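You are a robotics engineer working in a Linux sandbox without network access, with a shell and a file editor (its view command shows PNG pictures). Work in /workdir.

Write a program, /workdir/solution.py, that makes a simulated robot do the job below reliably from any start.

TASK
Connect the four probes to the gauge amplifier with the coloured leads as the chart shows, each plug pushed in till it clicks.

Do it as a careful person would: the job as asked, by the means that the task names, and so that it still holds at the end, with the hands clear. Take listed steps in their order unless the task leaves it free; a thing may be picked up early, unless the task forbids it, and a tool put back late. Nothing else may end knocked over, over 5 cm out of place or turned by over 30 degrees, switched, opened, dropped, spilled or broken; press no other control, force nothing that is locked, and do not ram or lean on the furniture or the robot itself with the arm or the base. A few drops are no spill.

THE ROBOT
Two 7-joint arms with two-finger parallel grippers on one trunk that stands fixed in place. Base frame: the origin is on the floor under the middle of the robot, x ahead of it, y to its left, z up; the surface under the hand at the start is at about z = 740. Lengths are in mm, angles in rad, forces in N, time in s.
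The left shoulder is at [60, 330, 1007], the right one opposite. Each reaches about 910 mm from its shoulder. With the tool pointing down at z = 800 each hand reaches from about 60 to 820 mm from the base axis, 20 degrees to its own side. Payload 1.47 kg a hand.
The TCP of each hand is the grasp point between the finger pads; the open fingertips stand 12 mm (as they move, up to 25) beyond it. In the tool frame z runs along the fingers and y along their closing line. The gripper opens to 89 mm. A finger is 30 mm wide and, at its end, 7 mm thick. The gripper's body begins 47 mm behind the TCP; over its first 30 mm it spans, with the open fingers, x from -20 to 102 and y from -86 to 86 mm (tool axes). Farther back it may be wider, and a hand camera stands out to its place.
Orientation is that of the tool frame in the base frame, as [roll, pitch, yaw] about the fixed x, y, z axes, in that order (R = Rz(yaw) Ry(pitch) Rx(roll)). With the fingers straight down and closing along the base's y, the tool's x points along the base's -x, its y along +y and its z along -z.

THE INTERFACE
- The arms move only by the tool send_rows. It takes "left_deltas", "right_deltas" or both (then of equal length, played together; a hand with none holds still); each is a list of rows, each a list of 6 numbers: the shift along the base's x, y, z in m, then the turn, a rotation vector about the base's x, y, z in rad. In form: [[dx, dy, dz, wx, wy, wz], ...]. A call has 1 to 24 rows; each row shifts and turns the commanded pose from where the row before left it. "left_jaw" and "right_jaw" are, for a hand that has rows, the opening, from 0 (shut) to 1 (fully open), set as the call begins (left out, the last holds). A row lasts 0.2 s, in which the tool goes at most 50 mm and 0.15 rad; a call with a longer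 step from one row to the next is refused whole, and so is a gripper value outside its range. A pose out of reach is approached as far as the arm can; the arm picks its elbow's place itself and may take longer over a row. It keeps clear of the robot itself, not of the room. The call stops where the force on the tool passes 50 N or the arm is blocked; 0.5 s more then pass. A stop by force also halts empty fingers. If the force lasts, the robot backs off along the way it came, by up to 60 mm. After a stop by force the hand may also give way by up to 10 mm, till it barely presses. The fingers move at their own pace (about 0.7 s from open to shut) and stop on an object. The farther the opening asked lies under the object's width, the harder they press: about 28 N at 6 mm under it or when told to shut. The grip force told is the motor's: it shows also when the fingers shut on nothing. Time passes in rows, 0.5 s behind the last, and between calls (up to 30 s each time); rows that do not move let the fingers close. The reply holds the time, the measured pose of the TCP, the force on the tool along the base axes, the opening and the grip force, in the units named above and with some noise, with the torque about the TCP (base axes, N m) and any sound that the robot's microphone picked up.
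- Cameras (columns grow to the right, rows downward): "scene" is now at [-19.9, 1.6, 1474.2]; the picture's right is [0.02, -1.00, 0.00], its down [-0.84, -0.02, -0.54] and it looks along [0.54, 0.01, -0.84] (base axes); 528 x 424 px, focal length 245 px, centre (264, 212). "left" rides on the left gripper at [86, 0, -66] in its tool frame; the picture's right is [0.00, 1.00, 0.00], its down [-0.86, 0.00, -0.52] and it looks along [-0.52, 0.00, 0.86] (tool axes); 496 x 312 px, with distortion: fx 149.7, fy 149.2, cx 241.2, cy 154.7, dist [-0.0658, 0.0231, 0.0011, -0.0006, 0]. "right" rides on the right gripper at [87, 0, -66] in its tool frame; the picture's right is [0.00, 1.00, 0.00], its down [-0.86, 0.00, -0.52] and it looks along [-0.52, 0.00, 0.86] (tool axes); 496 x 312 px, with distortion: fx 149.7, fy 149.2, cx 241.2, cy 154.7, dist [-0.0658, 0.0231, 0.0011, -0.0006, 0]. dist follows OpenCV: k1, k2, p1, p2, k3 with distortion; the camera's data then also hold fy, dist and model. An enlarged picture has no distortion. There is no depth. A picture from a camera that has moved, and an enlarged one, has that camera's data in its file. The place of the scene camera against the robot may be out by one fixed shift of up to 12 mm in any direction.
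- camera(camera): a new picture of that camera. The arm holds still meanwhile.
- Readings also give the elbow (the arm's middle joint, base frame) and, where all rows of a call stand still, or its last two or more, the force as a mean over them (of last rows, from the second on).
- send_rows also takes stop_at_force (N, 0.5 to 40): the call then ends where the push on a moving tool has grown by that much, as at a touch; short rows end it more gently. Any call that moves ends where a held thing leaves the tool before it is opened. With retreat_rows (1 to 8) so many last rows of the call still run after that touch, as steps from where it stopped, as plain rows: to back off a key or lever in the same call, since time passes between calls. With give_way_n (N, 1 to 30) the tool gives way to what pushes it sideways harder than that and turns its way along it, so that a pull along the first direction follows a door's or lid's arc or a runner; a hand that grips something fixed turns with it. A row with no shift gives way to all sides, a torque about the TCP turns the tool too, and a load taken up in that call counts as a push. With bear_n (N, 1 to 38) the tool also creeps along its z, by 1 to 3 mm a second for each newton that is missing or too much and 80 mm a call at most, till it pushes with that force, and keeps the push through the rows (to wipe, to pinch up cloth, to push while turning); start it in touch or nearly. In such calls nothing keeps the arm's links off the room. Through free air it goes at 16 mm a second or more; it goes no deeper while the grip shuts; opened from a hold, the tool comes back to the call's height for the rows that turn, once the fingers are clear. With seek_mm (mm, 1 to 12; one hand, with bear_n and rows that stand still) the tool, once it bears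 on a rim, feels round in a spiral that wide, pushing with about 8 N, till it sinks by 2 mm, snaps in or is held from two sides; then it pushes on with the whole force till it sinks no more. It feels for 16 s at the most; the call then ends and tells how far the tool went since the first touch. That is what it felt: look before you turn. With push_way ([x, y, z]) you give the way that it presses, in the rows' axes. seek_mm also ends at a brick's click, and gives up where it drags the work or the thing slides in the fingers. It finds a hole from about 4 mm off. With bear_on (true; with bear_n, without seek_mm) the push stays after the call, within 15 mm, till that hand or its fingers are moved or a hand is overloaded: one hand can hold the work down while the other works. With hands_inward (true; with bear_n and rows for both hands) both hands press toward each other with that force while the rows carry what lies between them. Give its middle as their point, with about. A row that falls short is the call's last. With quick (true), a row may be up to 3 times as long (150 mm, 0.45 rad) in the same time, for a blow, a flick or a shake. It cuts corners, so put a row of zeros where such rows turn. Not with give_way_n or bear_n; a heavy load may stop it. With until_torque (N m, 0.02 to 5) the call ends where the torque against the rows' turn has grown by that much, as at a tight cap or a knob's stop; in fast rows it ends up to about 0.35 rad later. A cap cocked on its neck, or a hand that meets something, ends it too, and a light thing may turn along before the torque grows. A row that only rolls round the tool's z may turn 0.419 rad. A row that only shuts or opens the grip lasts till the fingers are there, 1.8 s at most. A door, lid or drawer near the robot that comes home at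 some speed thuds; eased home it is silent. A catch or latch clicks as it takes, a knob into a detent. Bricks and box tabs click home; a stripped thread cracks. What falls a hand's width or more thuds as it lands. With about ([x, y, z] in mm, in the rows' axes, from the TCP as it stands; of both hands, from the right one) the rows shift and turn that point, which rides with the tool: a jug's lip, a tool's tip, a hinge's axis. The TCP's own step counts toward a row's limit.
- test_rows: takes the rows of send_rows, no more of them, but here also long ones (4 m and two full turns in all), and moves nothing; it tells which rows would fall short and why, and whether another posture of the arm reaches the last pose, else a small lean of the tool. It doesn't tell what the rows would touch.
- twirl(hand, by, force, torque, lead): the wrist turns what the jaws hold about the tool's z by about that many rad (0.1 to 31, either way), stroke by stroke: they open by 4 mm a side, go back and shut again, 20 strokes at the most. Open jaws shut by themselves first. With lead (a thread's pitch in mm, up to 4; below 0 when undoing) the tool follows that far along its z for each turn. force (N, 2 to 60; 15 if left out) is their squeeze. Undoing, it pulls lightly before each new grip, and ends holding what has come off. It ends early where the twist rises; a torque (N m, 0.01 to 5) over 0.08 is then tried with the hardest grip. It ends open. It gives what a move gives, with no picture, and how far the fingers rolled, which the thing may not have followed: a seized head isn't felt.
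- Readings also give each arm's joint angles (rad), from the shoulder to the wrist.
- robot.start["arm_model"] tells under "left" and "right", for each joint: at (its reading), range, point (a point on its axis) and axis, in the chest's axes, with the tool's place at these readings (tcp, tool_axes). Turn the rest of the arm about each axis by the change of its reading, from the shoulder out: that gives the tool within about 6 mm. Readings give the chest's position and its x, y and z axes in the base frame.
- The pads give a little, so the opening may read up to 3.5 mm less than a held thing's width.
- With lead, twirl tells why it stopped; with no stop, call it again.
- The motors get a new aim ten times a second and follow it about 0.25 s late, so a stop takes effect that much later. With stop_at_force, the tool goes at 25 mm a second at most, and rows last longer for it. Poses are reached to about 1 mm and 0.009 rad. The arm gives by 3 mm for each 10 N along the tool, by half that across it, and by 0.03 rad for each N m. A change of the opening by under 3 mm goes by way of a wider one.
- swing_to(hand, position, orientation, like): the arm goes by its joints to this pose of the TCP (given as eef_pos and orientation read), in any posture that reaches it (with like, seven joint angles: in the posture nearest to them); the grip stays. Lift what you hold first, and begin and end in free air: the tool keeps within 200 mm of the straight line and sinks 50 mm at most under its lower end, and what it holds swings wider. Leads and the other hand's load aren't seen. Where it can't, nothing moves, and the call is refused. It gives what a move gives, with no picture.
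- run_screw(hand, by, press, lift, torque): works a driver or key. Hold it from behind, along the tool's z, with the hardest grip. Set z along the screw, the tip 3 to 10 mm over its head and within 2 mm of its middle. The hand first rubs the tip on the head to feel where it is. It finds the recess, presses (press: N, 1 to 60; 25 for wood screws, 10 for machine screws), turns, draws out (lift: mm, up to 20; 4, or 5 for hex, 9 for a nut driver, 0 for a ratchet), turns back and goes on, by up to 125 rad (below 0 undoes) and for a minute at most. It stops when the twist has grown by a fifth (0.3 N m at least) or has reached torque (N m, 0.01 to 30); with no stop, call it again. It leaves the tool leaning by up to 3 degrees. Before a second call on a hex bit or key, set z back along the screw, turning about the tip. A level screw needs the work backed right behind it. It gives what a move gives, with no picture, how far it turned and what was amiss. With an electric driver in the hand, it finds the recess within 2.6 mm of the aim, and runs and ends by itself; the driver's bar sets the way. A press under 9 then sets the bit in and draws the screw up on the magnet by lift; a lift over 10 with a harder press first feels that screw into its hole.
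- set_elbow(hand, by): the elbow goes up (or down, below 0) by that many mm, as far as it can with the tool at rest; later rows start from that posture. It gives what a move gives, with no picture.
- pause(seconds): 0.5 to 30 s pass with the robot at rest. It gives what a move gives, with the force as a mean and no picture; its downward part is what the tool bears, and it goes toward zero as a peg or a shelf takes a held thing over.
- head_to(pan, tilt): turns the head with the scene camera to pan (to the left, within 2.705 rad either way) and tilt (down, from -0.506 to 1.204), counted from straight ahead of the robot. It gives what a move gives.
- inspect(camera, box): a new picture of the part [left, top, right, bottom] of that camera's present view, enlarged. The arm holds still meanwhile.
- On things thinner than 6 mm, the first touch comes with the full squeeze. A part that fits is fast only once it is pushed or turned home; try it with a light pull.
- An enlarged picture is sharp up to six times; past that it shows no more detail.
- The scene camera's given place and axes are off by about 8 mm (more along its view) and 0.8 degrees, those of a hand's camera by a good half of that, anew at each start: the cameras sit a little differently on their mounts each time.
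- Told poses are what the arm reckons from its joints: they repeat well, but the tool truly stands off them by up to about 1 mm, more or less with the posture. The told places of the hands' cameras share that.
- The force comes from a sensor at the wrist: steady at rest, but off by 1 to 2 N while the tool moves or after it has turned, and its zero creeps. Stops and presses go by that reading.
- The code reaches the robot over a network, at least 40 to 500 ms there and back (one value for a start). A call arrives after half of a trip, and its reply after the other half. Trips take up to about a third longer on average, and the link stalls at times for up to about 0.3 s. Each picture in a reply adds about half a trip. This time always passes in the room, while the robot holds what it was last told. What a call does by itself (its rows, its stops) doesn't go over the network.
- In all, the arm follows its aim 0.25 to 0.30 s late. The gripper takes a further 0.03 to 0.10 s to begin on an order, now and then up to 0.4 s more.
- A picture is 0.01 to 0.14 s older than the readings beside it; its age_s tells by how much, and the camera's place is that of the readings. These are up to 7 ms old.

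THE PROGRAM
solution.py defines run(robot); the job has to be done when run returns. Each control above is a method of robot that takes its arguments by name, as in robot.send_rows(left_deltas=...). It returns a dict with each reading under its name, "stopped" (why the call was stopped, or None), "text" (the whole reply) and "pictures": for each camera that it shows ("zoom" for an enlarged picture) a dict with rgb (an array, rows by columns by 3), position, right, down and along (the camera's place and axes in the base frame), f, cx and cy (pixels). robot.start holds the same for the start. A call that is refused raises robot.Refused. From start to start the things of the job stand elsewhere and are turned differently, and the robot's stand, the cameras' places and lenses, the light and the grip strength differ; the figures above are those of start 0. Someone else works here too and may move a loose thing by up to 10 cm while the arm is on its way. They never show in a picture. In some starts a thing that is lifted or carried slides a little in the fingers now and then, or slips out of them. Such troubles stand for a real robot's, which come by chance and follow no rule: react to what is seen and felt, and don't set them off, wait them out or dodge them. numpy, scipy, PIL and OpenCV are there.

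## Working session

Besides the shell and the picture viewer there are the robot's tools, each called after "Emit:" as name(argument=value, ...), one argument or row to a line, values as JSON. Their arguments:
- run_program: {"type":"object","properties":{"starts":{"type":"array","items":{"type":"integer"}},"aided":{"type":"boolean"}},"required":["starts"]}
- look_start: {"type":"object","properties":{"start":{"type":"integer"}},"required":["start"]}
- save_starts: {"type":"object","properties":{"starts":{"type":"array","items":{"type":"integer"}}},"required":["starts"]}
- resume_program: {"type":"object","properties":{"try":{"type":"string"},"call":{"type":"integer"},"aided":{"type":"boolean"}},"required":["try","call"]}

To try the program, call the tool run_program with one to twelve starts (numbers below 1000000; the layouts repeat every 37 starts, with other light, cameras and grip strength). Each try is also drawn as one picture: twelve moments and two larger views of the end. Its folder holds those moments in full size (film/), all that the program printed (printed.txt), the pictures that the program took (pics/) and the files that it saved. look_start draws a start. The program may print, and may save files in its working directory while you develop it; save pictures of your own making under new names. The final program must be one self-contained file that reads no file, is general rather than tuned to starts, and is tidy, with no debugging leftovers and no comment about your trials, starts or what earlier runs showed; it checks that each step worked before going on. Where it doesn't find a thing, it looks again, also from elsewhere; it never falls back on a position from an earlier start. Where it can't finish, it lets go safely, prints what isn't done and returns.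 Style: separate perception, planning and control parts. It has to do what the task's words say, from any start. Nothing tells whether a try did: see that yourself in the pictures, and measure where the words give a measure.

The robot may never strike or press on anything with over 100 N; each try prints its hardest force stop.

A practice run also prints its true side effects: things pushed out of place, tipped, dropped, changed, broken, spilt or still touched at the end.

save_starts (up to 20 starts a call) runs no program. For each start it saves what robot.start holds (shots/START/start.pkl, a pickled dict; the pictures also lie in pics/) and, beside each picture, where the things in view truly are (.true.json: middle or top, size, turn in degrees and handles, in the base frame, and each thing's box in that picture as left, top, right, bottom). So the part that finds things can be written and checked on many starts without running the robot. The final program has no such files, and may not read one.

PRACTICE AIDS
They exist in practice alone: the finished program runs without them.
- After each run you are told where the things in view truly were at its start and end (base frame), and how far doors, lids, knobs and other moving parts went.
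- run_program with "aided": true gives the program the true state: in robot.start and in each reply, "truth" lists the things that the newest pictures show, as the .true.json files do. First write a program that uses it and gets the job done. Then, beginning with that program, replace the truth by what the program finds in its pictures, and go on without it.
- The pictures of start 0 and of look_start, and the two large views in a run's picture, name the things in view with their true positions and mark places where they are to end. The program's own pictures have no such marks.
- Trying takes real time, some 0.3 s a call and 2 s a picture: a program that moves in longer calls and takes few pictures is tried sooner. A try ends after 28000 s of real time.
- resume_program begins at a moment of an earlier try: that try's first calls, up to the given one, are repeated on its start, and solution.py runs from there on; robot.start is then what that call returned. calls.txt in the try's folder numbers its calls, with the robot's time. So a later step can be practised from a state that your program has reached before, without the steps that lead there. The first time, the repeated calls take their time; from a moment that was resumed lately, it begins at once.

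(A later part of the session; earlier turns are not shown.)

```bash
cd /workdir && cat dev/src/f_plan.py dev/src/m_arm.py
```

```text
# ======================================================================================
# Planning
# ======================================================================================

GRIP_BEHIND = 4.0  # the TCP behind the middle of a held plug's body
GRIP_OVER = 19.0  # the TCP over a held plug's axis
TOUCH_Z = TABLE_Z + FINGER_REACH
HOVER_Z = TABLE_Z + 92.0
CLEAR_Z = TABLE_Z + 200.0  # the fingers pass over the whole station
TURN_DISTANCE = 130.0  # before the sockets, where the hand can turn freely
LOOP_DEPTH = 190.0  # before the sockets, as far as the cables of connected leads hang
BENCH_DEPTH = 220.0  # before the sockets, as far as plugs may be laid
BENCH_WIDTH = 300.0  # the same to the side of a row's middle

SHOULDER = np.array([60.0, 330.0])  # the left one, seen from above
FOLDED_REACH = 195.0  # from under the shoulder, as near as an upright tool gets to the table
WRIST_HEIGHT = 250.0  # over the TCP

# The fingers' outline: height over the TCP, half width beside the opening, half depth.
FINGERS = np.array([(-FINGER_REACH, 7, 15), (0, 14, 15), (17, 19, 15), (32, 39, 10), (47, 51, 10)])
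# The gripper's body, the box on its front and its camera: opposite corners in the tool's axes.
GRIPPER_BOXES = np.array([[(-22, -53, -140), (30, 53, -47)], [(-58, -21, -125), (-22, 21, -78)],
                          [(60, -18, -110), (110, 18, -58)]])


@dataclass
class Pinch:
    """Where the fingers close: the tool's pose, the opening before, and the width they meet."""
    place: np.ndarray
    yaw: float
    gap: float
    width: float
    tilt: tuple = (0.0, 0.0)
    run_up: float = 0.0  # the fingers come down this far ahead and plough their way back

    @property
    def angles(self):
        return self.yaw, *self.tilt

    @property
    def landing(self):
        return self.place + self.run_up * heading(self.yaw)


Shift = namedtuple("Shift", "pinch room place angles")  # a pinch, its room, and the pose to let go in


def times_among(place, places):
    return sum(np.all(np.abs(place - other) < [10, 10, 1]) for other in places)


def gripper_points(place, angles, gap):
    """Points in and on the gripper and its camera."""
    cube = np.mgrid[0:1:4j, 0:1:7j, 0:1:10j].reshape(3, -1).T
    height = FINGERS[0, 0] + cube[:, 2] * np.ptp(FINGERS[:, 0])
    half_width, half_depth = (np.interp(height, FINGERS[:, 0], FINGERS[:, i]) for i in (1, 2))
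    fingers = np.c_[(2 * cube[:, :2] - 1) * np.c_[half_depth, half_width + gap / 2], -height]
    boxes = [low + cube * (high - low) for low, high in GRIPPER_BOXES]
    return place + np.vstack([fingers, *boxes]) @ tool_axes(*angles).T


def fits(station, place, angles, gap, plugged=None):
    """Whether the gripper stays off the housings, their base plate and the plugs in them."""
    points = gripper_points(place, angles, gap)
    for hand, panel in station.panels.items():
        shape, local = panel.shape, panel.local(points)
        boxes = [((-3, -shape.half_width - 3, -50), (200, shape.half_width + 3, shape.top + 3)),
                 ((-9, -shape.half_width - 3, -50), (200, shape.half_width + 3, shape.plinth + 1)),
                 ((-12, -155, -50), (200, 155, 7))]
        for end in station.seated if plugged is None else plugged:
            if end.hand == hand:
                aside = panel.local(station.socket(end))[1]
                boxes.append(((-52, aside - 11, -50), (0, aside + 11, shape.height + 11)))
        if any(np.all((local > low) & (local < high), axis=1).any() for low, high in boxes):
            return False
    return True


def footprint(plug):
    """Points on the upper side of a lying plug."""
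    profile = np.array([*PLUG_BOOT, *PLUG_BODY, PLUG_COLLAR[1], (PLUG_TIP, 3.0)])
    along = np.linspace(profile[0, 0], PLUG_TIP, 32)
    arch = np.array([heading(plug.yaw + np.pi / 2, pitch) for pitch in np.linspace(0, np.pi, 11)])
    return (plug.at(along)[:, None] + np.multiply.outer(np.interp(along, *profile.T), arch)).reshape(-1, 3)


def along_and_across(points, origin, yaw):
    return (points[:, :2] - origin[:2]) @ np.array([heading(yaw)[:2], heading(yaw + np.pi / 2)[:2]]).T


def clutter(layout, plug, cables=COLOURS, flat_too=True):
    """Points on the other plugs and on these cables, if wanted not where they lie flat."""
    found = [np.zeros((0, 3))] + [footprint(other) for other in layout.plugs if other is not plug]
    for colour in cables:
        points = layout.cables[colour]
        along, across = along_and_across(points, plug.centre, plug.yaw).T
        own_tail = (colour == plug.colour) & (along > -45) & (along < PLUG_TIP) & (np.abs(across) < 9)
        flat = (points[:, 2] < TABLE_Z + 5) & (np.abs(across) > 4)
        found.append(points[~own_tail & (flat_too | ~flat)])
    return np.vstack(found)


def elbow_room(pinch, points):
    """How far these points stay from the open fingers as they come down, and from between them."""
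    half_width, thickness, height = FINGER_BACK
    spots = np.abs(along_and_across(points, pinch.landing, pinch.yaw)) - [0, pinch.gap / 2]
    beyond = (spots - [FINGER_HALF_WIDTH, FINGER_THICKNESS]).max(axis=1)
    tall = points[:, 2] > pinch.place[2] - FINGER_REACH + height
    beyond[tall] = np.minimum(beyond[tall], (spots[tall] - [half_width, thickness]).max(axis=1))
    specks = 5
    return np.partition(beyond, specks)[specks] if len(beyond) > specks else np.inf


def plug_pinch(plug, gap=24.0, higher=0.0):
    """The pinch on a plug's body. Close under a shoulder the fingers have to tip toward it."""
    held = plug.at(-GRIP_BEHIND)
    shoulder = along_and_across(SHOULDER * [[1, np.sign(held[1])]], held, plug.yaw)[0]
    distance = np.linalg.norm(shoulder)
    tilt = tuple(shoulder / distance * max(0.0, FOLDED_REACH - distance) / WRIST_HEIGHT)
    place = held - (GRIP_OVER + higher) * tool_axes(plug.yaw, *tilt)[:, 2]
    return Pinch(place, plug.yaw, gap, 2 * PLUG_RADIUS, tilt)


def wrist_yaw(hand, yaw):
    """The same heading, counted the way round that this wrist can turn."""
    middle = SIDE[hand] * np.radians(120)
    return middle + wrap(yaw - middle)


def wrist_reserve(hand, place, yaw):
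    """How far the wrist is from its inward stop when the tool faces yaw at that place."""
    side = SIDE[hand]
    return side * wrist_yaw(hand, yaw) - np.arctan2(side * place[1] - SHOULDER[1], place[0] - SHOULDER[0])


def wrist_reaches(hand, place, yaw):
    """Whether the tool can face yaw there; the elbow makes up for a little beyond the wrist's stop."""
    return wrist_reserve(hand, place, yaw) > -0.15


def plan_grip(station, layout, end, plug, tried):
    """A grip from which the plug can be pushed in; None if there is no room or it failed twice."""
    def margin(pinch):
        return min(elbow_room(pinch, obstacles), (pinch.gap - pinch.width) / 2)

    obstacles = clutter(layout, plug)
    pinches = [plug_pinch(plug, gap) for gap in (24.0, 21.5, 19.0)]
    return max((p for p in pinches if margin(p) > 1.0 and times_among(p.place, tried) < 2
                and wrist_reaches(end.hand, p.place, p.yaw) and fits(station, p.place, p.angles, p.gap)),
               key=margin, default=None)


def hemmed_in(station, plug, plugged=None):
    """Whether the gripper cannot get at a plug once these ends (by default all) are plugged in."""
    pinch = plug_pinch(plug)
    return not fits(station, pinch.place, pinch.angles, pinch.gap,
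                    station.wiring if plugged is None else plugged)


def endangers(station, layout, end, plug, other):
    """Whether a plug, once in its socket, or its hanging cable would bar the way to another plug."""
    panel, side = station.panels[end.hand], SIDE[end.hand]

    def before_and_outside(points):
        local = panel.local(points) - panel.local(station.socket(end))
        return -local[..., 0], side * local[..., 1]

    before, outside = before_and_outside(np.vstack([plug.centre, layout.cables[end.colour]]))
    depth = np.median(before[np.argsort(np.abs(outside + 50))[:300]])
    slack = max(0.0, outside[0] - 0.6 * depth)
    before, outside = before_and_outside(other.centre)
    if -150 < outside < 45 + 0.4 * slack and before < max(depth, 120) + 40 + 0.3 * slack:
        return True
    return abs(outside) < 150 and hemmed_in(station, other, [end])


def loose_pinches(layout, plug):
    """Ways to take hold of a plug or its cable just to move it: (pinch, room for the fingers)."""
    others = [colour for colour in COLOURS if colour != plug.colour]
    for higher, obstacles in ((0.0, clutter(layout, plug)),
                              (3.0, clutter(layout, plug, others, flat_too=False))):
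        pinches = [plug_pinch(replace(plug, centre=plug.at(20.0)), 20.0, higher)]
        pinches += [replace(plug_pinch(plug, 22.0 if run_up else 20.0, higher), run_up=run_up)
                    for run_up in (0, 25, 40, 55, 70, 90, -35, -50)]
        yield from ((pinch, elbow_room(pinch, obstacles)) for pinch in pinches)
    line, obstacles = trace_cable(plug, layout, 150), clutter(layout, plug, others)
    for before, middle, after in zip(line[1:], line[3:], line[5:]):
        pinch = Pinch(np.array([*middle, TOUCH_Z]), np.arctan2(*(before - after)[::-1]), 12.0, 2 * CABLE_RADIUS)
        yield pinch, elbow_room(pinch, obstacles) - 1.0


def plan_shift(station, layout, end, plug, risk, tried):
    """The best way, unlike those tried, to carry a plug into the clear; or None."""
    def merit(choice):
        pinch, room = choice
        return np.clip(room, -3.0, 3.0) - 0.02 * np.linalg.norm(pinch.landing - plug.centre)

    turn = 0.0 if wrist_reaches(end.hand, plug.centre, plug.yaw) else SIDE[end.hand] * 1.2
    for pinch, room in sorted(loose_pinches(layout, plug), key=merit, reverse=True):
        if not wrist_reaches(end.hand, pinch.place, pinch.yaw):
            pinch = replace(pinch, yaw=pinch.yaw + np.pi, tilt=np.negative(pinch.tilt), run_up=-pinch.run_up)
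        if not times_among(pinch.landing, tried) and fits(station, pinch.landing, pinch.angles, pinch.gap):
            way = way_to_clear(station, layout, end, plug, pinch, risk)
            if way is not None:
                return Shift(pinch, room, pinch.place + way, (pinch.yaw + turn, *pinch.tilt))
    return None


def way_to_clear(station, layout, end, plug, pinch, risk):
    """The shift that brings a pinched plug to a safe place with room to grip it, or None."""
    panel, obstacles = station.panels[end.hand], clutter(layout, plug)[::2]
    anchors = [station.socket(other) for other in station.seated if other.colour == end.colour]
    on_cable, sideways = pinch.width < PLUG_RADIUS, heading(plug.yaw + np.pi / 2)
    lag = on_cable * 0.3 * np.linalg.norm(pinch.place - plug.centre)

    def merit(shift):
        there = replace(plug, centre=plug.centre + shift - np.clip(shift @ sideways, -lag, lag) * sideways)
        room = min(elbow_room(plug_pinch(there), obstacles), 20.0)
        behind, aside, _ = panel.local(there.centre)
        overreach = [-behind - BENCH_DEPTH, behind + 60, abs(aside) - BENCH_WIDTH]
        overreach += [np.linalg.norm(there.centre - anchor) - 0.85 * LEAD_LENGTH for anchor in anchors]
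        buckling = max(0.0, -shift @ plug.axis - 50)
        return (room - 0.05 * np.linalg.norm(shift) - 0.3 * buckling - np.maximum(overreach, 0).sum()
                - 30 * hemmed_in(station, there) - 25 * risk(there))

    shifts = [length * heading(yaw) for length in (35, 55, 80, 105) for yaw in RING]
    shifts += [length * heading(plug.yaw + turn) for length in (135, 170, 210)
               for turn in np.linspace(-0.6, 0.6, 9)]
    if not on_cable:
        shifts = [shift + (LYING_Z - plug.centre[2]) * UP for shift in shifts]
    return next((shift for shift in sorted(shifts, key=merit, reverse=True)
                 if all(fits(station, pinch.place + part * shift, pinch.angles, pinch.gap)
                        for part in np.linspace(0, 1, 11))), None)


def plan_rake(station, layout, end, plug, tried):
    """Where the shut fingers can reach down behind a lead that lies close to the housings.

    Returns the tool's place and angles with the fingers on the table, and its stroke; or None.
    """
    panel = station.panels[end.hand]
    line = np.vstack([plug.centre[:2], trace_cable(plug, layout, 150)])
    lead = np.vstack([footprint(plug)[:, :2], line + CABLE_RADIUS * panel.inward[:2]])
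    for target, lean in product(line, np.radians([12, 25])):
        abreast = lead[np.abs((lead - target) @ panel.leftward[:2]) < FINGER_THICKNESS + 4]
        heel = np.array([*target, TABLE_Z]) + (((abreast - target) @ panel.inward[:2]).max() + 5) * panel.inward
        stroke = panel.held_off(heel, TURN_DISTANCE) - heel
        outward = max(0.0, 0.25 - wrist_reserve(end.hand, heel + stroke, panel.yaw))
        angles = (panel.yaw + SIDE[end.hand] * outward, lean, 0.0)
        place = heel - tool_axes(*angles) @ [FINGER_HALF_WIDTH, 0, FINGER_REACH]
        if (np.linalg.norm(stroke) > 30 and not times_among(place, tried)
                and fits(station, place + 3 * UP, angles, 0.0)):
            return place, angles, stroke
    return None


def plan_hover(station, end, plug):
    """A pose over a plug, or as near as the station allows, from which the hand camera sees it."""
    yaw = plug.yaw + (0.0 if wrist_reaches(end.hand, plug.centre, plug.yaw) else SIDE[end.hand] * np.pi / 2)
    place = np.array([*plug.at(-GRIP_BEHIND)[:2], HOVER_Z])
    while not fits(station, place - 5 * UP, (yaw, 0.0, 0.0), 30.0):
        place -= 5 * station.panels[end.hand].inward
    return place, (yaw, 0.0, 0.0)


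def assign_ends(station, layout):
    """Which loose plug goes to which free socket: {end: plug}."""
    loose = {}
    for colour in COLOURS:
        ends = [End(colour, hand) for hand in SIDE if End(colour, hand) not in station.seated]
        plugs = [plug for plug in layout.plugs if plug.colour == colour]
        plugs.sort(key=lambda p: -p.score - 0.1 * len(trace_cable(p, layout, 30)))
        plugs = sorted(plugs[:len(ends)], key=lambda p: -p.centre[1])
        if len(plugs) == 1 and len(ends) == 2 and plugs[0].centre[1] < station.centre[1]:
            ends.reverse()
        loose.update(zip(ends, plugs))
    return loose


def choose_step(station, layout, loose, attempts):
    """The end to work on next, and the end for whose sake it is only to be moved aside, if any."""
    def victims(end):
        return [other for other in loose if other != end and attempts[other] < 3
                and endangers(station, layout, end, loose[end], loose[other])]

    def depth(end):
        return -station.panels[end.hand].local(loose[end].centre)[0]

    def cost(end):
        """Near plugs first, before cables hang over them; and none is to slide off the table."""
        partner = next((other for other in loose if other.colour == end.colour and other != end), None)
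        if partner:
            slack = LEAD_LENGTH - np.linalg.norm(loose[partner].centre - station.socket(end))
            upset = max(0.0, 85 - slack) + max(0.0, slack - 120) * np.clip(depth(partner) / 50 - 3, 0, 3)
        else:
            upset = -120 - 3 * max(0.0, depth(end) - LOOP_DEPTH)
        return (2 * min(depth(end), LOOP_DEPTH) - 25 * max(0.0, depth(end) - EDGE_DEPTH + 30) + upset
                + 1000 * len(victims(end)) + 600 * max(0, attempts[end] - 2))

    stuck = [end for end in loose if attempts[end] < 5 and hemmed_in(station, loose[end], [])]
    if stuck:
        return min(stuck, key=attempts.__getitem__), None
    end = min(loose, key=cost)
    in_the_way = victims(end)
    return (in_the_way[0], end) if in_the_way else (end, None)


# ======================================================================================
# Control: arms and cameras
# ======================================================================================

class Listener:
    """The robot's controls, with a record of all sounds that their replies tell of."""

    def __init__(self, robot):
        self.robot, self.start, self.Refused = robot, robot.start, robot.Refused
        self.sounds = []

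    def __getattr__(self, control):
        def call(**arguments):
            reply = getattr(self.robot, control)(**arguments)
            self.sounds += [line for line in reply["text"].splitlines() if line.startswith("heard")]
            return reply
        return call

    def heard(self, sound):
        """How often that sound has been heard so far."""
        return sum(sound in line for line in self.sounds)


class Camera:
    """One of the robot's cameras, with what is known of its mounting error."""

    def __init__(self, robot, name):
        self.robot, self.name = robot, name
        self.fix = np.zeros(6)
        self.whole = robot.start["pictures"][name]

    def look(self):
        self.whole = self.robot.camera(camera=self.name)["pictures"][self.name]
        return View(self.whole, self.fix)

    def enlarge(self, low, high):
        size = View(self.whole).size
        low = np.clip(low, 0, size - 24)
        high = np.clip(high, low + 24, size)
        reply = self.robot.inspect(camera=self.name, box=[int(v) for v in (*low, *high)])
        return View(reply["pictures"]["zoom"], self.fix)

    def look_at(self, points):
        """An enlarged picture of these places; the camera has not moved since look()."""
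        pixels = View(self.whole, self.fix).project(points)
        return self.enlarge(pixels.min(axis=0), pixels.max(axis=0))

    def look_between(self, top, bottom):
        """An enlarged picture of the middle columns between two slopes below the camera's axis."""
        whole = View(self.whole)
        half_width = (bottom - top) / 2 * whole.size[0] / whole.size[1]
        return self.enlarge(whole.middle + whole.f * np.array([-half_width, top]),
                            whole.middle + whole.f * np.array([half_width, bottom]))


class Arm:
    """One arm. It is sent to poses given as a TCP place and (yaw, lean, roll)."""

    ROW_TURN = 0.13
    MOST_ROWS = 24

    def __init__(self, robot, name):
        self.robot, self.name, self.side = robot, name, SIDE[name]
        self.camera = Camera(robot, name)
        self.reply = robot.start
        self.forget_aim()
        mount = View(self.camera.whole)
        self.mount_place = (mount.position - self.place) @ self.axes
        self.mount_axes = mount.axes @ self.axes

    def reading(self, key):
        return np.array(self.reply[f"{self.name}_{key}"], float)

    @property
    def place(self):
        return self.reading("eef_pos")

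    @property
    def axes(self):
        return Rotation.from_euler("xyz", self.reading("orientation")).as_matrix()

    @property
    def force(self):
        return self.reading("wrist_force")

    @property
    def gap(self):
        return float(self.reading("finger_gap"))

    def pose_in(self, view):
        """The tool's (place, axes) when its camera took that picture."""
        told = View(view.picture)
        axes = told.axes.T @ self.mount_axes
        return told.position - axes @ self.mount_place, axes

    def forget_aim(self):
        """Count the next move from where the tool is."""
        turn = Rotation.from_matrix(self.axes @ tool_axes(0.0).T).as_euler("ZYX")
        self.aim = self.place
        wound = self.side * (self.reading("joint angles")[-1] + np.pi)
        self.angles = np.array([wound + wrap(turn[0] - wound), -turn[1], turn[2]])

    def send(self, rows, gap=None, **options):
        options[f"{self.name}_deltas"] = np.asarray(rows, float).tolist()
        if gap is not None:
            options[f"{self.name}_jaw"] = float(gap) / FULL_GAP
        self.reply = self.robot.send_rows(**options)
        stopped = self.reply["stopped"] or ("out of reach" if "out of reach" in self.reply["text"] else None)
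        if stopped:
            self.forget_aim()
        return stopped

    def rows_to(self, place, angles, step):
        """Rows along a straight line to a pose, which becomes the aim."""
        angles = self.angles if angles is None else np.array([wrist_yaw(self.name, angles[0]), *angles[1:]])
        shift = np.asarray(place, float) - self.aim
        count = int(max(1, np.ceil(np.linalg.norm(shift) / step),
                        np.ceil(np.linalg.norm(angles - self.angles) / self.ROW_TURN)))
        frames = [tool_axes(*a) for a in np.linspace(self.angles, angles, count + 1)]
        self.aim, self.angles = self.aim + shift, angles
        return [np.r_[shift / count / 1000, Rotation.from_matrix(after @ before.T).as_rotvec()]
                for before, after in zip(frames, frames[1:])]

    def follow(self, poses, step=40.0, gap=None, settle=0, **options):
        """Go through (place, angles) poses. Returns why the arm stopped early, or None."""
        rows = [row for place, angles in poses for row in self.rows_to(place, angles, step)]
        rows += [np.zeros(6)] * settle
        for first in range(0, len(rows), self.MOST_ROWS):
            stopped = self.send(rows[first:first + self.MOST_ROWS], gap, **options)
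            if stopped:
                return stopped
        return None

    def travel(self, poses, settle=0, **options):
        """Go through poses in free air, and check that the tool got there."""
        back = [(self.aim, self.angles)]
        if self.follow(poses, settle=settle, **options):
            raise Trouble(f"the {self.name} arm stopped short")
        if np.linalg.norm(self.place - self.aim) > 8:
            self.follow(poses[-2::-1] + back)
            raise Trouble(f"the {self.name} arm met something")
        if settle:
            self.aim = self.place

    def move(self, place, angles=None, **options):
        self.travel([(place, angles)], **options)

    def feel(self, place, force, step=1.5):
        """Go gently toward a place. True if something was touched on the way."""
        return bool(self.follow([(place, None)], step=step, stop_at_force=force))

    def take_posture(self, joints):
        """Keep the tool's pose, but bring the joints back near these angles if they have strayed."""
        if np.abs(self.reading("joint angles") - joints).max() > 1.2:
            with suppress(self.robot.Refused):
                self.reply = self.robot.swing_to(hand=self.name, position=self.place.tolist(), like=list(joints),
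                                                 orientation=self.reading("orientation").tolist())
                self.forget_aim()
            print("DBG posture", self.name, self.reading("joint angles"), self.place)

    def set_gap(self, gap):
        self.send([np.zeros(6)], gap)
```

```bash
cd /workdir && cat dev/src/n_hand.py dev/src/p_job.py dev/dbg.py
```

```text
# ======================================================================================
# Control: handling the leads
# ======================================================================================

class Hand(Arm):
    """An arm with the skills of the job. Each skill raises Trouble if it did not work."""

    PARKED_JOINTS = (0.25, -0.65, -0.5, 2.4, -0.3, 1.35, -2.25)
    OPEN = 24.0
    PUSH = 20.0
    STAND_OFF = 16.0  # of the pin from the socket while the plug is looked at
    AIM_OFFSETS = ((0, 0), (0, 0), (0, 2.5), (0, -2.5), (2.5, 0), (-2.5, 0))  # (left, up)
    PANEL_VIEWS = ((0, 25, 175, 135), (40, 25, 185, 140), (30, 40, 190, 90), (0, 40, 175, 80),
                   (0, 0, 110, 170))  # yaw and lean in degrees, the camera before and over the row

    def __init__(self, robot, name):
        super().__init__(robot, name)
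        self.neutral = None
        self.room = self.OPEN  # how far the fingers may open where they are
        self.hold = None  # the pinch by which something is held

    def fly(self, place, angles, **options):
        """Go up, across above everything, and down to a pose."""
        over = np.array([place[0], place[1], max(place[2], CLEAR_Z)])
        up = np.array([*self.aim[:2], max(self.aim[2], CLEAR_Z)])
        self.travel([(up, None), (over, angles), (place, angles)], **options)

    def park(self):
        """Go up and aside, out of the scene camera's view and the other hand's way."""
        for _ in range(3):
            with suppress(Trouble):
                self.fly([350.0, self.side * 450.0, 1020.0], (self.side * 1.0, 0.0, 0.0))
                self.take_posture(self.PARKED_JOINTS)
                return
        raise Trouble(f"the {self.name} arm cannot get clear")

    def view_panel(self, panel):
        """Pictures of a row of sockets from several sides, the first from the front."""
        pictures = []
        for yaw, lean, before, over in self.PANEL_VIEWS:
            angles = (panel.yaw + self.side * np.radians(yaw), np.radians(lean), 0.0)
            lens = panel.centre - before * heading(angles[0]) + over * UP
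            go = self.move if pictures else self.fly
            with suppress(Trouble):  # a picture from short of that pose serves as well
                go(lens - tool_axes(*angles) @ self.mount_place, angles, gap=self.OPEN, settle=2)
            pictures.append(self.camera.look_between(-0.6, 0.4).picture)
        return pictures

    def look_down(self):
        sight = Sight(self.camera.look_between(-0.9, 0.3))
        self.neutral = sight.neutral
        return sight

    def look_in_hand(self, colour):
        """The held plug's pose in the room."""
        view = self.camera.look_between(0.05, 0.6)
        yaw, lean, _ = self.angles
        guess = Plug(colour, self.place + self.axes @ [-GRIP_BEHIND, 0, GRIP_OVER], yaw, lean)
        plug = fit_held(Sight(view, self.neutral), guess)
        print("DBG held", np.round((plug.centre - guess.centre) @ self.axes * [-1, 1, -1], 1), round(np.degrees(plug.pitch - lean), 1), round(plug.score, 2), self.gap)
        if plug.score < 0.35 or self.gap < 9:
            raise Trouble("the plug is no longer in the fingers")
        return plug

    def touch_table(self, place):
        """Come down till the fingertips all but rest on the table; place is where they should."""
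        if not self.feel(place + 4 * UP, 6, step=3.0):
            self.feel(place - 3 * UP, 4, step=0.8)
        if self.place[2] > place[2] + 2.5:
            raise Trouble("something is under the fingers")
        self.move(self.place + 0.4 * UP)

    def take(self, pinch):
        """Come down round a plug or a cable and close on it."""
        self.room = pinch.gap
        over = np.array([*pinch.landing[:2], max(self.aim[2], pinch.landing[2] + 25)])
        if np.linalg.norm(over - self.aim) > 10 or abs(wrap(pinch.yaw - self.angles[0])) > 0.2:
            self.fly(over, pinch.angles)
        self.travel([(over, pinch.angles), (pinch.landing + 25 * UP, None)], gap=pinch.gap, step=20.0,
                    settle=2)
        if pinch.width < PLUG_RADIUS:
            self.touch_table(pinch.place)
        elif self.feel(pinch.landing, 6, step=2.5) and self.place[2] > pinch.landing[2] + 3:
            raise Trouble("something is under the fingers")
        if pinch.run_up and self.feel([*pinch.place[:2], self.place[2]], 8, step=4.0):
            raise Trouble("something is in the fingers' way")
        self.set_gap(0.0)
        print("DBG take", np.round(self.place - pinch.place, 1), self.gap, self.force)
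        if not pinch.width - 3.3 < self.gap < pinch.width + 1.5:
            raise Trouble(f"the fingers closed to {self.gap:.0f} mm, not {pinch.width:.0f} mm")
        self.hold = pinch

    def let_go(self, gap=None):
        self.set_gap(gap or self.room)
        self.hold = None
        self.follow([(self.aim + 40 * UP, None)], step=15.0, settle=1)

    def lay_down(self, place, angles=None):
        """Take what is held to a place on the table and leave it there."""
        height = max(self.aim[2], place[2] + 22)
        self.travel([(np.array([*self.aim[:2], height]), None), (np.array([*place[:2], height]), angles),
                     (place + 15 * UP, None)], step=15.0)
        self.feel(place + UP, 6, step=2.5)
        self.let_go()

    def rake(self, place, angles, stroke):
        """Set the shut fingers on the table and draw them along it."""
        self.fly(place + 40 * UP, angles, gap=0.0)
        self.touch_table(place)
        self.feel(self.aim + stroke, 15, step=5.0)
        self.move(self.aim - 6 * stroke / np.linalg.norm(stroke) + 2 * UP)

    def carry(self, panel, socket):
        """Bring the plug just taken from the table before its socket, pointing at it."""
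        ready = socket - (self.STAND_OFF + PLUG_TIP + GRIP_BEHIND) * panel.inward + GRIP_OVER * UP
        lifted = self.aim + 25 * UP
        self.travel([(lifted, None), (panel.held_off(lifted + 15 * UP, TURN_DISTANCE), None),
                     (socket - TURN_DISTANCE * panel.inward + (GRIP_OVER + 25) * UP, (panel.yaw, 0, 0)),
                     (ready + 25 * UP, None), (ready, None)], step=22.0, settle=2)

    def push(self, panel, travel):
        """Push the held plug on till it clicks or is held up, then ease off. True if it clicked."""
        clicks, unloaded = self.robot.heard("snap"), self.force
        for further in (travel + 7.0, 3.0, 3.0, 3.0):
            stopped = self.feel(self.aim + further * panel.inward, self.PUSH, step=1.3)
            pushing = (unloaded - self.force) @ panel.inward
            print("DBG push", np.round(panel.local(self.place), 1), self.force, bool(stopped or pushing > self.PUSH), self.robot.heard("snap") > clicks)
            if stopped or pushing > self.PUSH or self.robot.heard("snap") > clicks:
                break
        self.move(self.place)
        return self.robot.heard("snap") > clicks

    def plug_in(self, panel, socket, colour):
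        """Line the held plug up with the socket and push it in till it clicks."""
        for left, up in self.AIM_OFFSETS:
            plug = self.look_in_hand(colour)
            tip = (plug.at(PLUG_TIP) - self.place) @ self.axes
            lean = self.angles[1] - plug.pitch
            if -tip[0] < FINGER_HALF_WIDTH + PIN_LENGTH + 1 or not -0.2 < lean < 0.4:
                raise Trouble("the plug has slid in the fingers")
            angles = (panel.yaw, max(lean, -0.12) if abs(lean) > 0.05 else 0.0, 0.0)
            at_mouth = socket + left * panel.leftward + up * UP - tool_axes(*angles) @ tip
            self.move(at_mouth - 6 * panel.inward, angles, step=8.0)
            if self.push(panel, 6 + PIN_LENGTH):
                return
            self.move(at_mouth - self.STAND_OFF * panel.inward, step=5.0, settle=2)
        raise Trouble("the plug did not click in")

    def back_off(self, panel):
        """After a step that failed: take what is still held back to the table, and let go."""
        if self.hold and self.gap > CABLE_RADIUS:
            with suppress(Trouble):
                self.travel([(self.aim - PIN_LENGTH * panel.inward, None),
                             (panel.held_off(self.aim + 25 * UP, TURN_DISTANCE), None)], step=20.0)
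                spot = np.array([*self.hold.place[:2], min(self.hold.place[2], TOUCH_Z + 5)])
                self.lay_down(panel.held_off(spot, TURN_DISTANCE), self.hold.angles)
        self.let_go()

    def look_at_seat(self, seat):
        """From just above a socket: how far its plug is short of being home."""
        return standing_out(Sight(self.camera.look_between(-0.2, 0.35), self.neutral), seat)

    def leave_seated(self, seat):
        """Let go of a plug that was pushed in, and see that it stays."""
        self.let_go(self.OPEN)
        if self.look_at_seat(seat) > HOME_WITHIN:
            raise Trouble("the plug did not stay in its socket")

    def press_home(self, panel, seat):
        """Grip a plug that sits in its socket and push it all the way in."""
        grip = plug_pinch(seat)
        self.fly(grip.place + 40 * UP, grip.angles, gap=grip.gap, settle=2)
        out = self.look_at_seat(seat)
        if np.isinf(out):
            raise Trouble("the plug is not in its socket")
        self.take(plug_pinch(replace(seat, centre=seat.at(-out))))
        self.push(panel, out)
        self.leave_seated(seat)


# ======================================================================================
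# The job
# ======================================================================================

class Job:
    HEAD_POSES = ((0.0, 0.95), (0.0, 0.75), (0.3, 0.9), (-0.3, 0.9))
    MOST_ATTEMPTS = 8

    def __init__(self, robot):
        self.robot = robot = Listener(robot)
        self.scene = Camera(robot, "scene")
        self.hands = {name: Hand(robot, name) for name in SIDE}
        self.station = None
        self.attempts = Counter()
        self.tried = []
        self.pops = 0

    def look_around(self, find, what):
        """What find() gives, from the first head pose where it gives anything."""
        for pan, tilt in self.HEAD_POSES:
            self.robot.head_to(pan=pan, tilt=tilt)
            found = find(self.scene.look())
            if found:
                return found
        raise Trouble(f"{what} could not be made out")

    def spot_panels(self, overview):
        """Both rows of sockets as the scene camera has them: [(panel, picture)], left first."""
        found = []
        for shape, middle in zip((PROBES, AMPLIFIER), find_housings(overview) or ()):
            near = np.array([middle[0] - 60, middle[1], TABLE_Z + shape.height])
            view = self.scene.look_at([near + [0, 160, -30], near + [0, -160, 60]])
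            found.append((find_panel(view, shape, near), view.picture))
        if any(panel is None for panel, _ in found):
            return None
        return sorted(found, key=lambda item: -item[0].centre[1])

    def measure_panel(self, hand, rough):
        """A panel's exact place and its labels, from the hand camera, which this also calibrates."""
        pictures = []
        for shift in ((0, 0, 0), (20, 20, 0), (-20, -20, 0)):
            pictures = hand.view_panel(replace(rough, centre=rough.centre + shift)) + pictures
            fix, panel, sightings, spread = calibrate(pictures, rough)
            print("DBG cal", hand.name, np.round(fix, 3), np.round(panel.centre, 1), sightings, round(spread, 2))
            if sightings >= 3 * rough.shape.count and spread < 0.6:
                hand.camera.fix = fix
                hand.park()
                return panel, [socket_labels(View(pictures[0], fix), panel)]
        raise Trouble(f"the sockets of the {rough.shape.name} could not be measured")

    def read_chart(self, panels, labels):
        """The socket for each end of each lead, or None if the chart is not read for sure."""
        near = np.mean([panel.centre for panel in panels.values()], axis=0) + [255, 0, 100]
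        rows = chart_rows(self.scene.look_at([near + [-70, 340, -120], near + [70, -340, 140]]), near)
        if len(rows) < len(COLOURS):
            return None
        wiring = {}
        for hand, panel in panels.items():
            column = 0 if panel.shape is PROBES else 1
            indices = match_labels([rows[colour][1][column] for colour in COLOURS], labels[hand])
            if indices is None:
                return None
            wiring.update({End(colour, hand): index for colour, index in zip(COLOURS, indices)})
        return wiring

    def find_station(self):
        rough, pictures = zip(*self.look_around(self.spot_panels, "the probes and the amplifier"))
        panels, labels = {}, {}
        for (name, hand), panel in zip(self.hands.items(), rough):
            panels[name], labels[name] = self.measure_panel(hand, panel)
        self.scene.fix = align_camera(pictures, rough, list(panels.values()))
        wiring = self.look_around(lambda _: self.read_chart(panels, labels), "the chart")
        print("DBG", np.round(self.scene.fix, 3), list(wiring.values()))
        self.station = Station(panels, wiring)

    def survey(self):
        """The whole table before the station, from the scene camera."""
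        x, y, _ = self.station.centre
        halves = [[[x - 220, y + side * 560, TABLE_Z], [x - 140, y - side * 40, TABLE_Z]]
                  for side in SIDE.values()]
        return see_layout([Sight(self.scene.look_at(half)) for half in halves], self.station)

    def search(self):
        """The same from the hand cameras, for plugs that the scene camera does not show."""
        sights = []
        for hand in self.hands.values():
            for aside, yaw in ((90, 0.0), (330, 0.6)):
                x, y, _ = self.station.centre + [-130, hand.side * aside, 0]
                hand.fly([x, y, CLEAR_Z], (hand.side * yaw, 0.0, 0.0), settle=2)
                sights.append(hand.look_down())
            hand.park()
        return see_layout(sights, self.station)

    def find_loose(self):
        """The layout, and the loose plugs that are still worth a try."""
        for look in (self.survey, self.search, self.survey):
            layout = look()
            loose = {end: plug for end, plug in assign_ends(self.station, layout).items()
                     if self.attempts[end] < self.MOST_ATTEMPTS}
            if loose:
                return layout, loose
        raise Trouble("no loose plug is in sight that can be handled")

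    def view_seats(self):
        """For each end, how far the scene camera shows its plug short of being home."""
        out = {}
        for hand, panel in self.station.panels.items():
            reach = 150 * panel.leftward + 60 * panel.inward
            sight = Sight(self.scene.look_at(panel.centre - 70 * panel.inward + [reach, -reach]))
            out.update({end: standing_out(sight, self.station.seat(end))
                        for end in self.station.wiring if end.hand == hand})
        return out

    def close_look(self, end, loose, overall):
        """Bring the hand over a plug and see it anew: (plug, what lies round it)."""
        hand, plug = self.hands[end.hand], loose[end]
        for _ in range(3):
            hand.fly(*plan_hover(self.station, end, plug), gap=hand.OPEN, settle=2)
            close = see_layout([hand.look_down()], self.station, {**loose, end: plug}.values())
            seen = find_again(plug, close, overall)
            if seen is None:
                break
            print("DBG close", np.round(seen.centre, 1), np.round(seen.centre - plug.centre, 1), round(np.degrees(seen.pitch)), round(np.degrees(seen.yaw)), round(np.degrees(wrap(seen.yaw - plug.yaw))), round(seen.score, 2))
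            if np.linalg.norm(seen.centre - plug.centre) < 15 and abs(wrap(seen.yaw - plug.yaw)) < 0.5:
                return seen, merged(close, overall)
            plug = seen
        raise Trouble("the plug is not where it was")

    def connect(self, end, grip):
        hand, panel = self.hands[end.hand], self.station.panels[end.hand]
        self.tried.append(grip.place)
        hand.take(grip)
        hand.carry(panel, self.station.socket(end))
        hand.plug_in(panel, self.station.socket(end), end.colour)
        hand.leave_seated(self.station.seat(end))
        self.station.seated.add(end)

    def reseat(self, end):
        self.station.seated.discard(end)
        self.hands[end.hand].press_home(self.station.panels[end.hand], self.station.seat(end))
        self.station.seated.add(end)

    def move_aside(self, end, plug, layout, risk):
        """Bring a plug into the clear: by itself, by its cable, or by raking it from the housings."""
        station, hand = self.station, self.hands[end.hand]
        shift = plan_shift(station, layout, end, plug, risk, self.tried)
        rake = hemmed_in(station, plug, station.seated) and plan_rake(station, layout, end, plug, self.tried)
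        if shift and not (rake and (shift.room < 0 or np.linalg.norm(shift.pinch.place - plug.centre) > 75)):
            print("DBG shift", (shift.pinch.place - plug.centre).round(), shift.pinch.width, shift.pinch.run_up, round(shift.room), (shift.place - shift.pinch.place).round())
            self.tried.append(shift.pinch.landing)
            hand.take(shift.pinch)
            hand.lay_down(shift.place, shift.angles)
        elif rake:
            print("DBG rake", rake[0].round(), rake[2].round())
            self.tried.append(rake[0])
            hand.rake(*rake)
        else:
            raise Trouble("there is no room for the fingers")

    def work_on(self, end, yielding_to, loose, overall):
        """Plug an end in or, where it has to make way or cannot be gripped, move it aside."""
        def risk(there):
            return sum((1.0 if other == yielding_to else 0.15)
                       * endangers(self.station, overall, other, loose[other], there)
                       for other in loose if other != end)

        plug, layout = self.close_look(end, loose, overall)
        grip = None if yielding_to else plan_grip(self.station, layout, end, plug, self.tried)
        if grip:
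            self.connect(end, grip)
        else:
            self.move_aside(end, plug, layout, risk)

    def attempt(self, step, end, *arguments):
        """Try a step on an end; True if it worked. Either way its hand ends parked and empty."""
        hand = self.hands[end.hand]
        self.attempts[end] += 1
        try:
            step(end, *arguments)
            worked = True
        except Trouble as trouble:
            print(f"The {end.colour} lead, {end.hand} end: {trouble}.")
            hand.back_off(self.station.panels[end.hand])
            worked = False
        hand.park()
        return worked

    def check_seats(self):
        """Look at all sockets, and go to each plug that is in doubt to press it home."""
        seated, out = self.station.seated, self.view_seats()
        doubtful = {end for end in out if (out[end] > HOME_WITHIN if end in seated else out[end] < np.inf)}
        if self.robot.heard("pop") - self.pops > len(doubtful & seated):
            doubtful |= seated
        self.pops = self.robot.heard("pop")
        for end in sorted(doubtful):
            self.attempt(self.reseat, end)

    def missing(self):
        return [end for end in self.station.wiring if end not in self.station.seated]

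    def connect_all(self):
        for hand in self.hands.values():
            hand.park()
        self.find_station()
        while self.missing():
            layout, loose = self.find_loose()
            end, yielding_to = choose_step(self.station, layout, loose, self.attempts)
            print("DBG ---", end.colour, end.hand, yielding_to and "for " + yielding_to.colour, len(loose), len(layout.plugs), round(max(h.reply["t"] for h in self.hands.values())))
            if sum(self.attempts.values()) > 24: raise Trouble("DBG cap")
            worked = self.attempt(self.work_on, end, yielding_to, loose, layout)
            if not worked or not self.missing() or self.robot.heard("pop") > self.pops:
                self.check_seats()

    def give_up(self, reason, errors):
        """Let go, take the hands away, and tell what is left to do."""
        for hand in self.hands.values():
            for step in (hand.let_go, hand.park):
                with suppress(*errors):
                    step()
        left = "all leads" if self.station is None else ", ".join(
            f"the {end.colour} lead at the {self.station.panels[end.hand].shape.name}"
            for end in self.missing())
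        print(f"Not done: {reason}. Still to be plugged in: {left or 'nothing'}.")


def run(robot):
    job, errors = Job(robot), (Trouble, robot.Refused)
    try:
        job.connect_all()
        print("All four leads are connected as the chart shows.")
    except errors as reason:
        job.give_up(reason, errors)

import pickle as _pk
np.set_printoptions(suppress=True,linewidth=200)
class _Rec:
    def __init__(s,r): s.r=r; s.start=r.start; s.Refused=r.Refused; s.log=[('start',{},r.start)]
    def __getattr__(s,n):
        def f(**k):
            x=getattr(s.r,n)(**k); s.log.append((n,k,x)); return x
        return f
_run=run
def run(robot):
    import builtins,traceback
    rec=_Rec(robot); out=open('log.txt','w')
    def pr(*a,**k): builtins.print(len(rec.log)-1,*a,file=out,flush=True)
    globals()['print']=pr; globals()['REC']=rec
    try: _run(rec)
    except Exception: pr(traceback.format_exc()); builtins.print('CRASH')
    finally:
        _pk.dump(rec.log,open('rec.pkl','wb')); out.close()
        builtins.print(open('log.txt').read().splitlines()[-1][:200])
```

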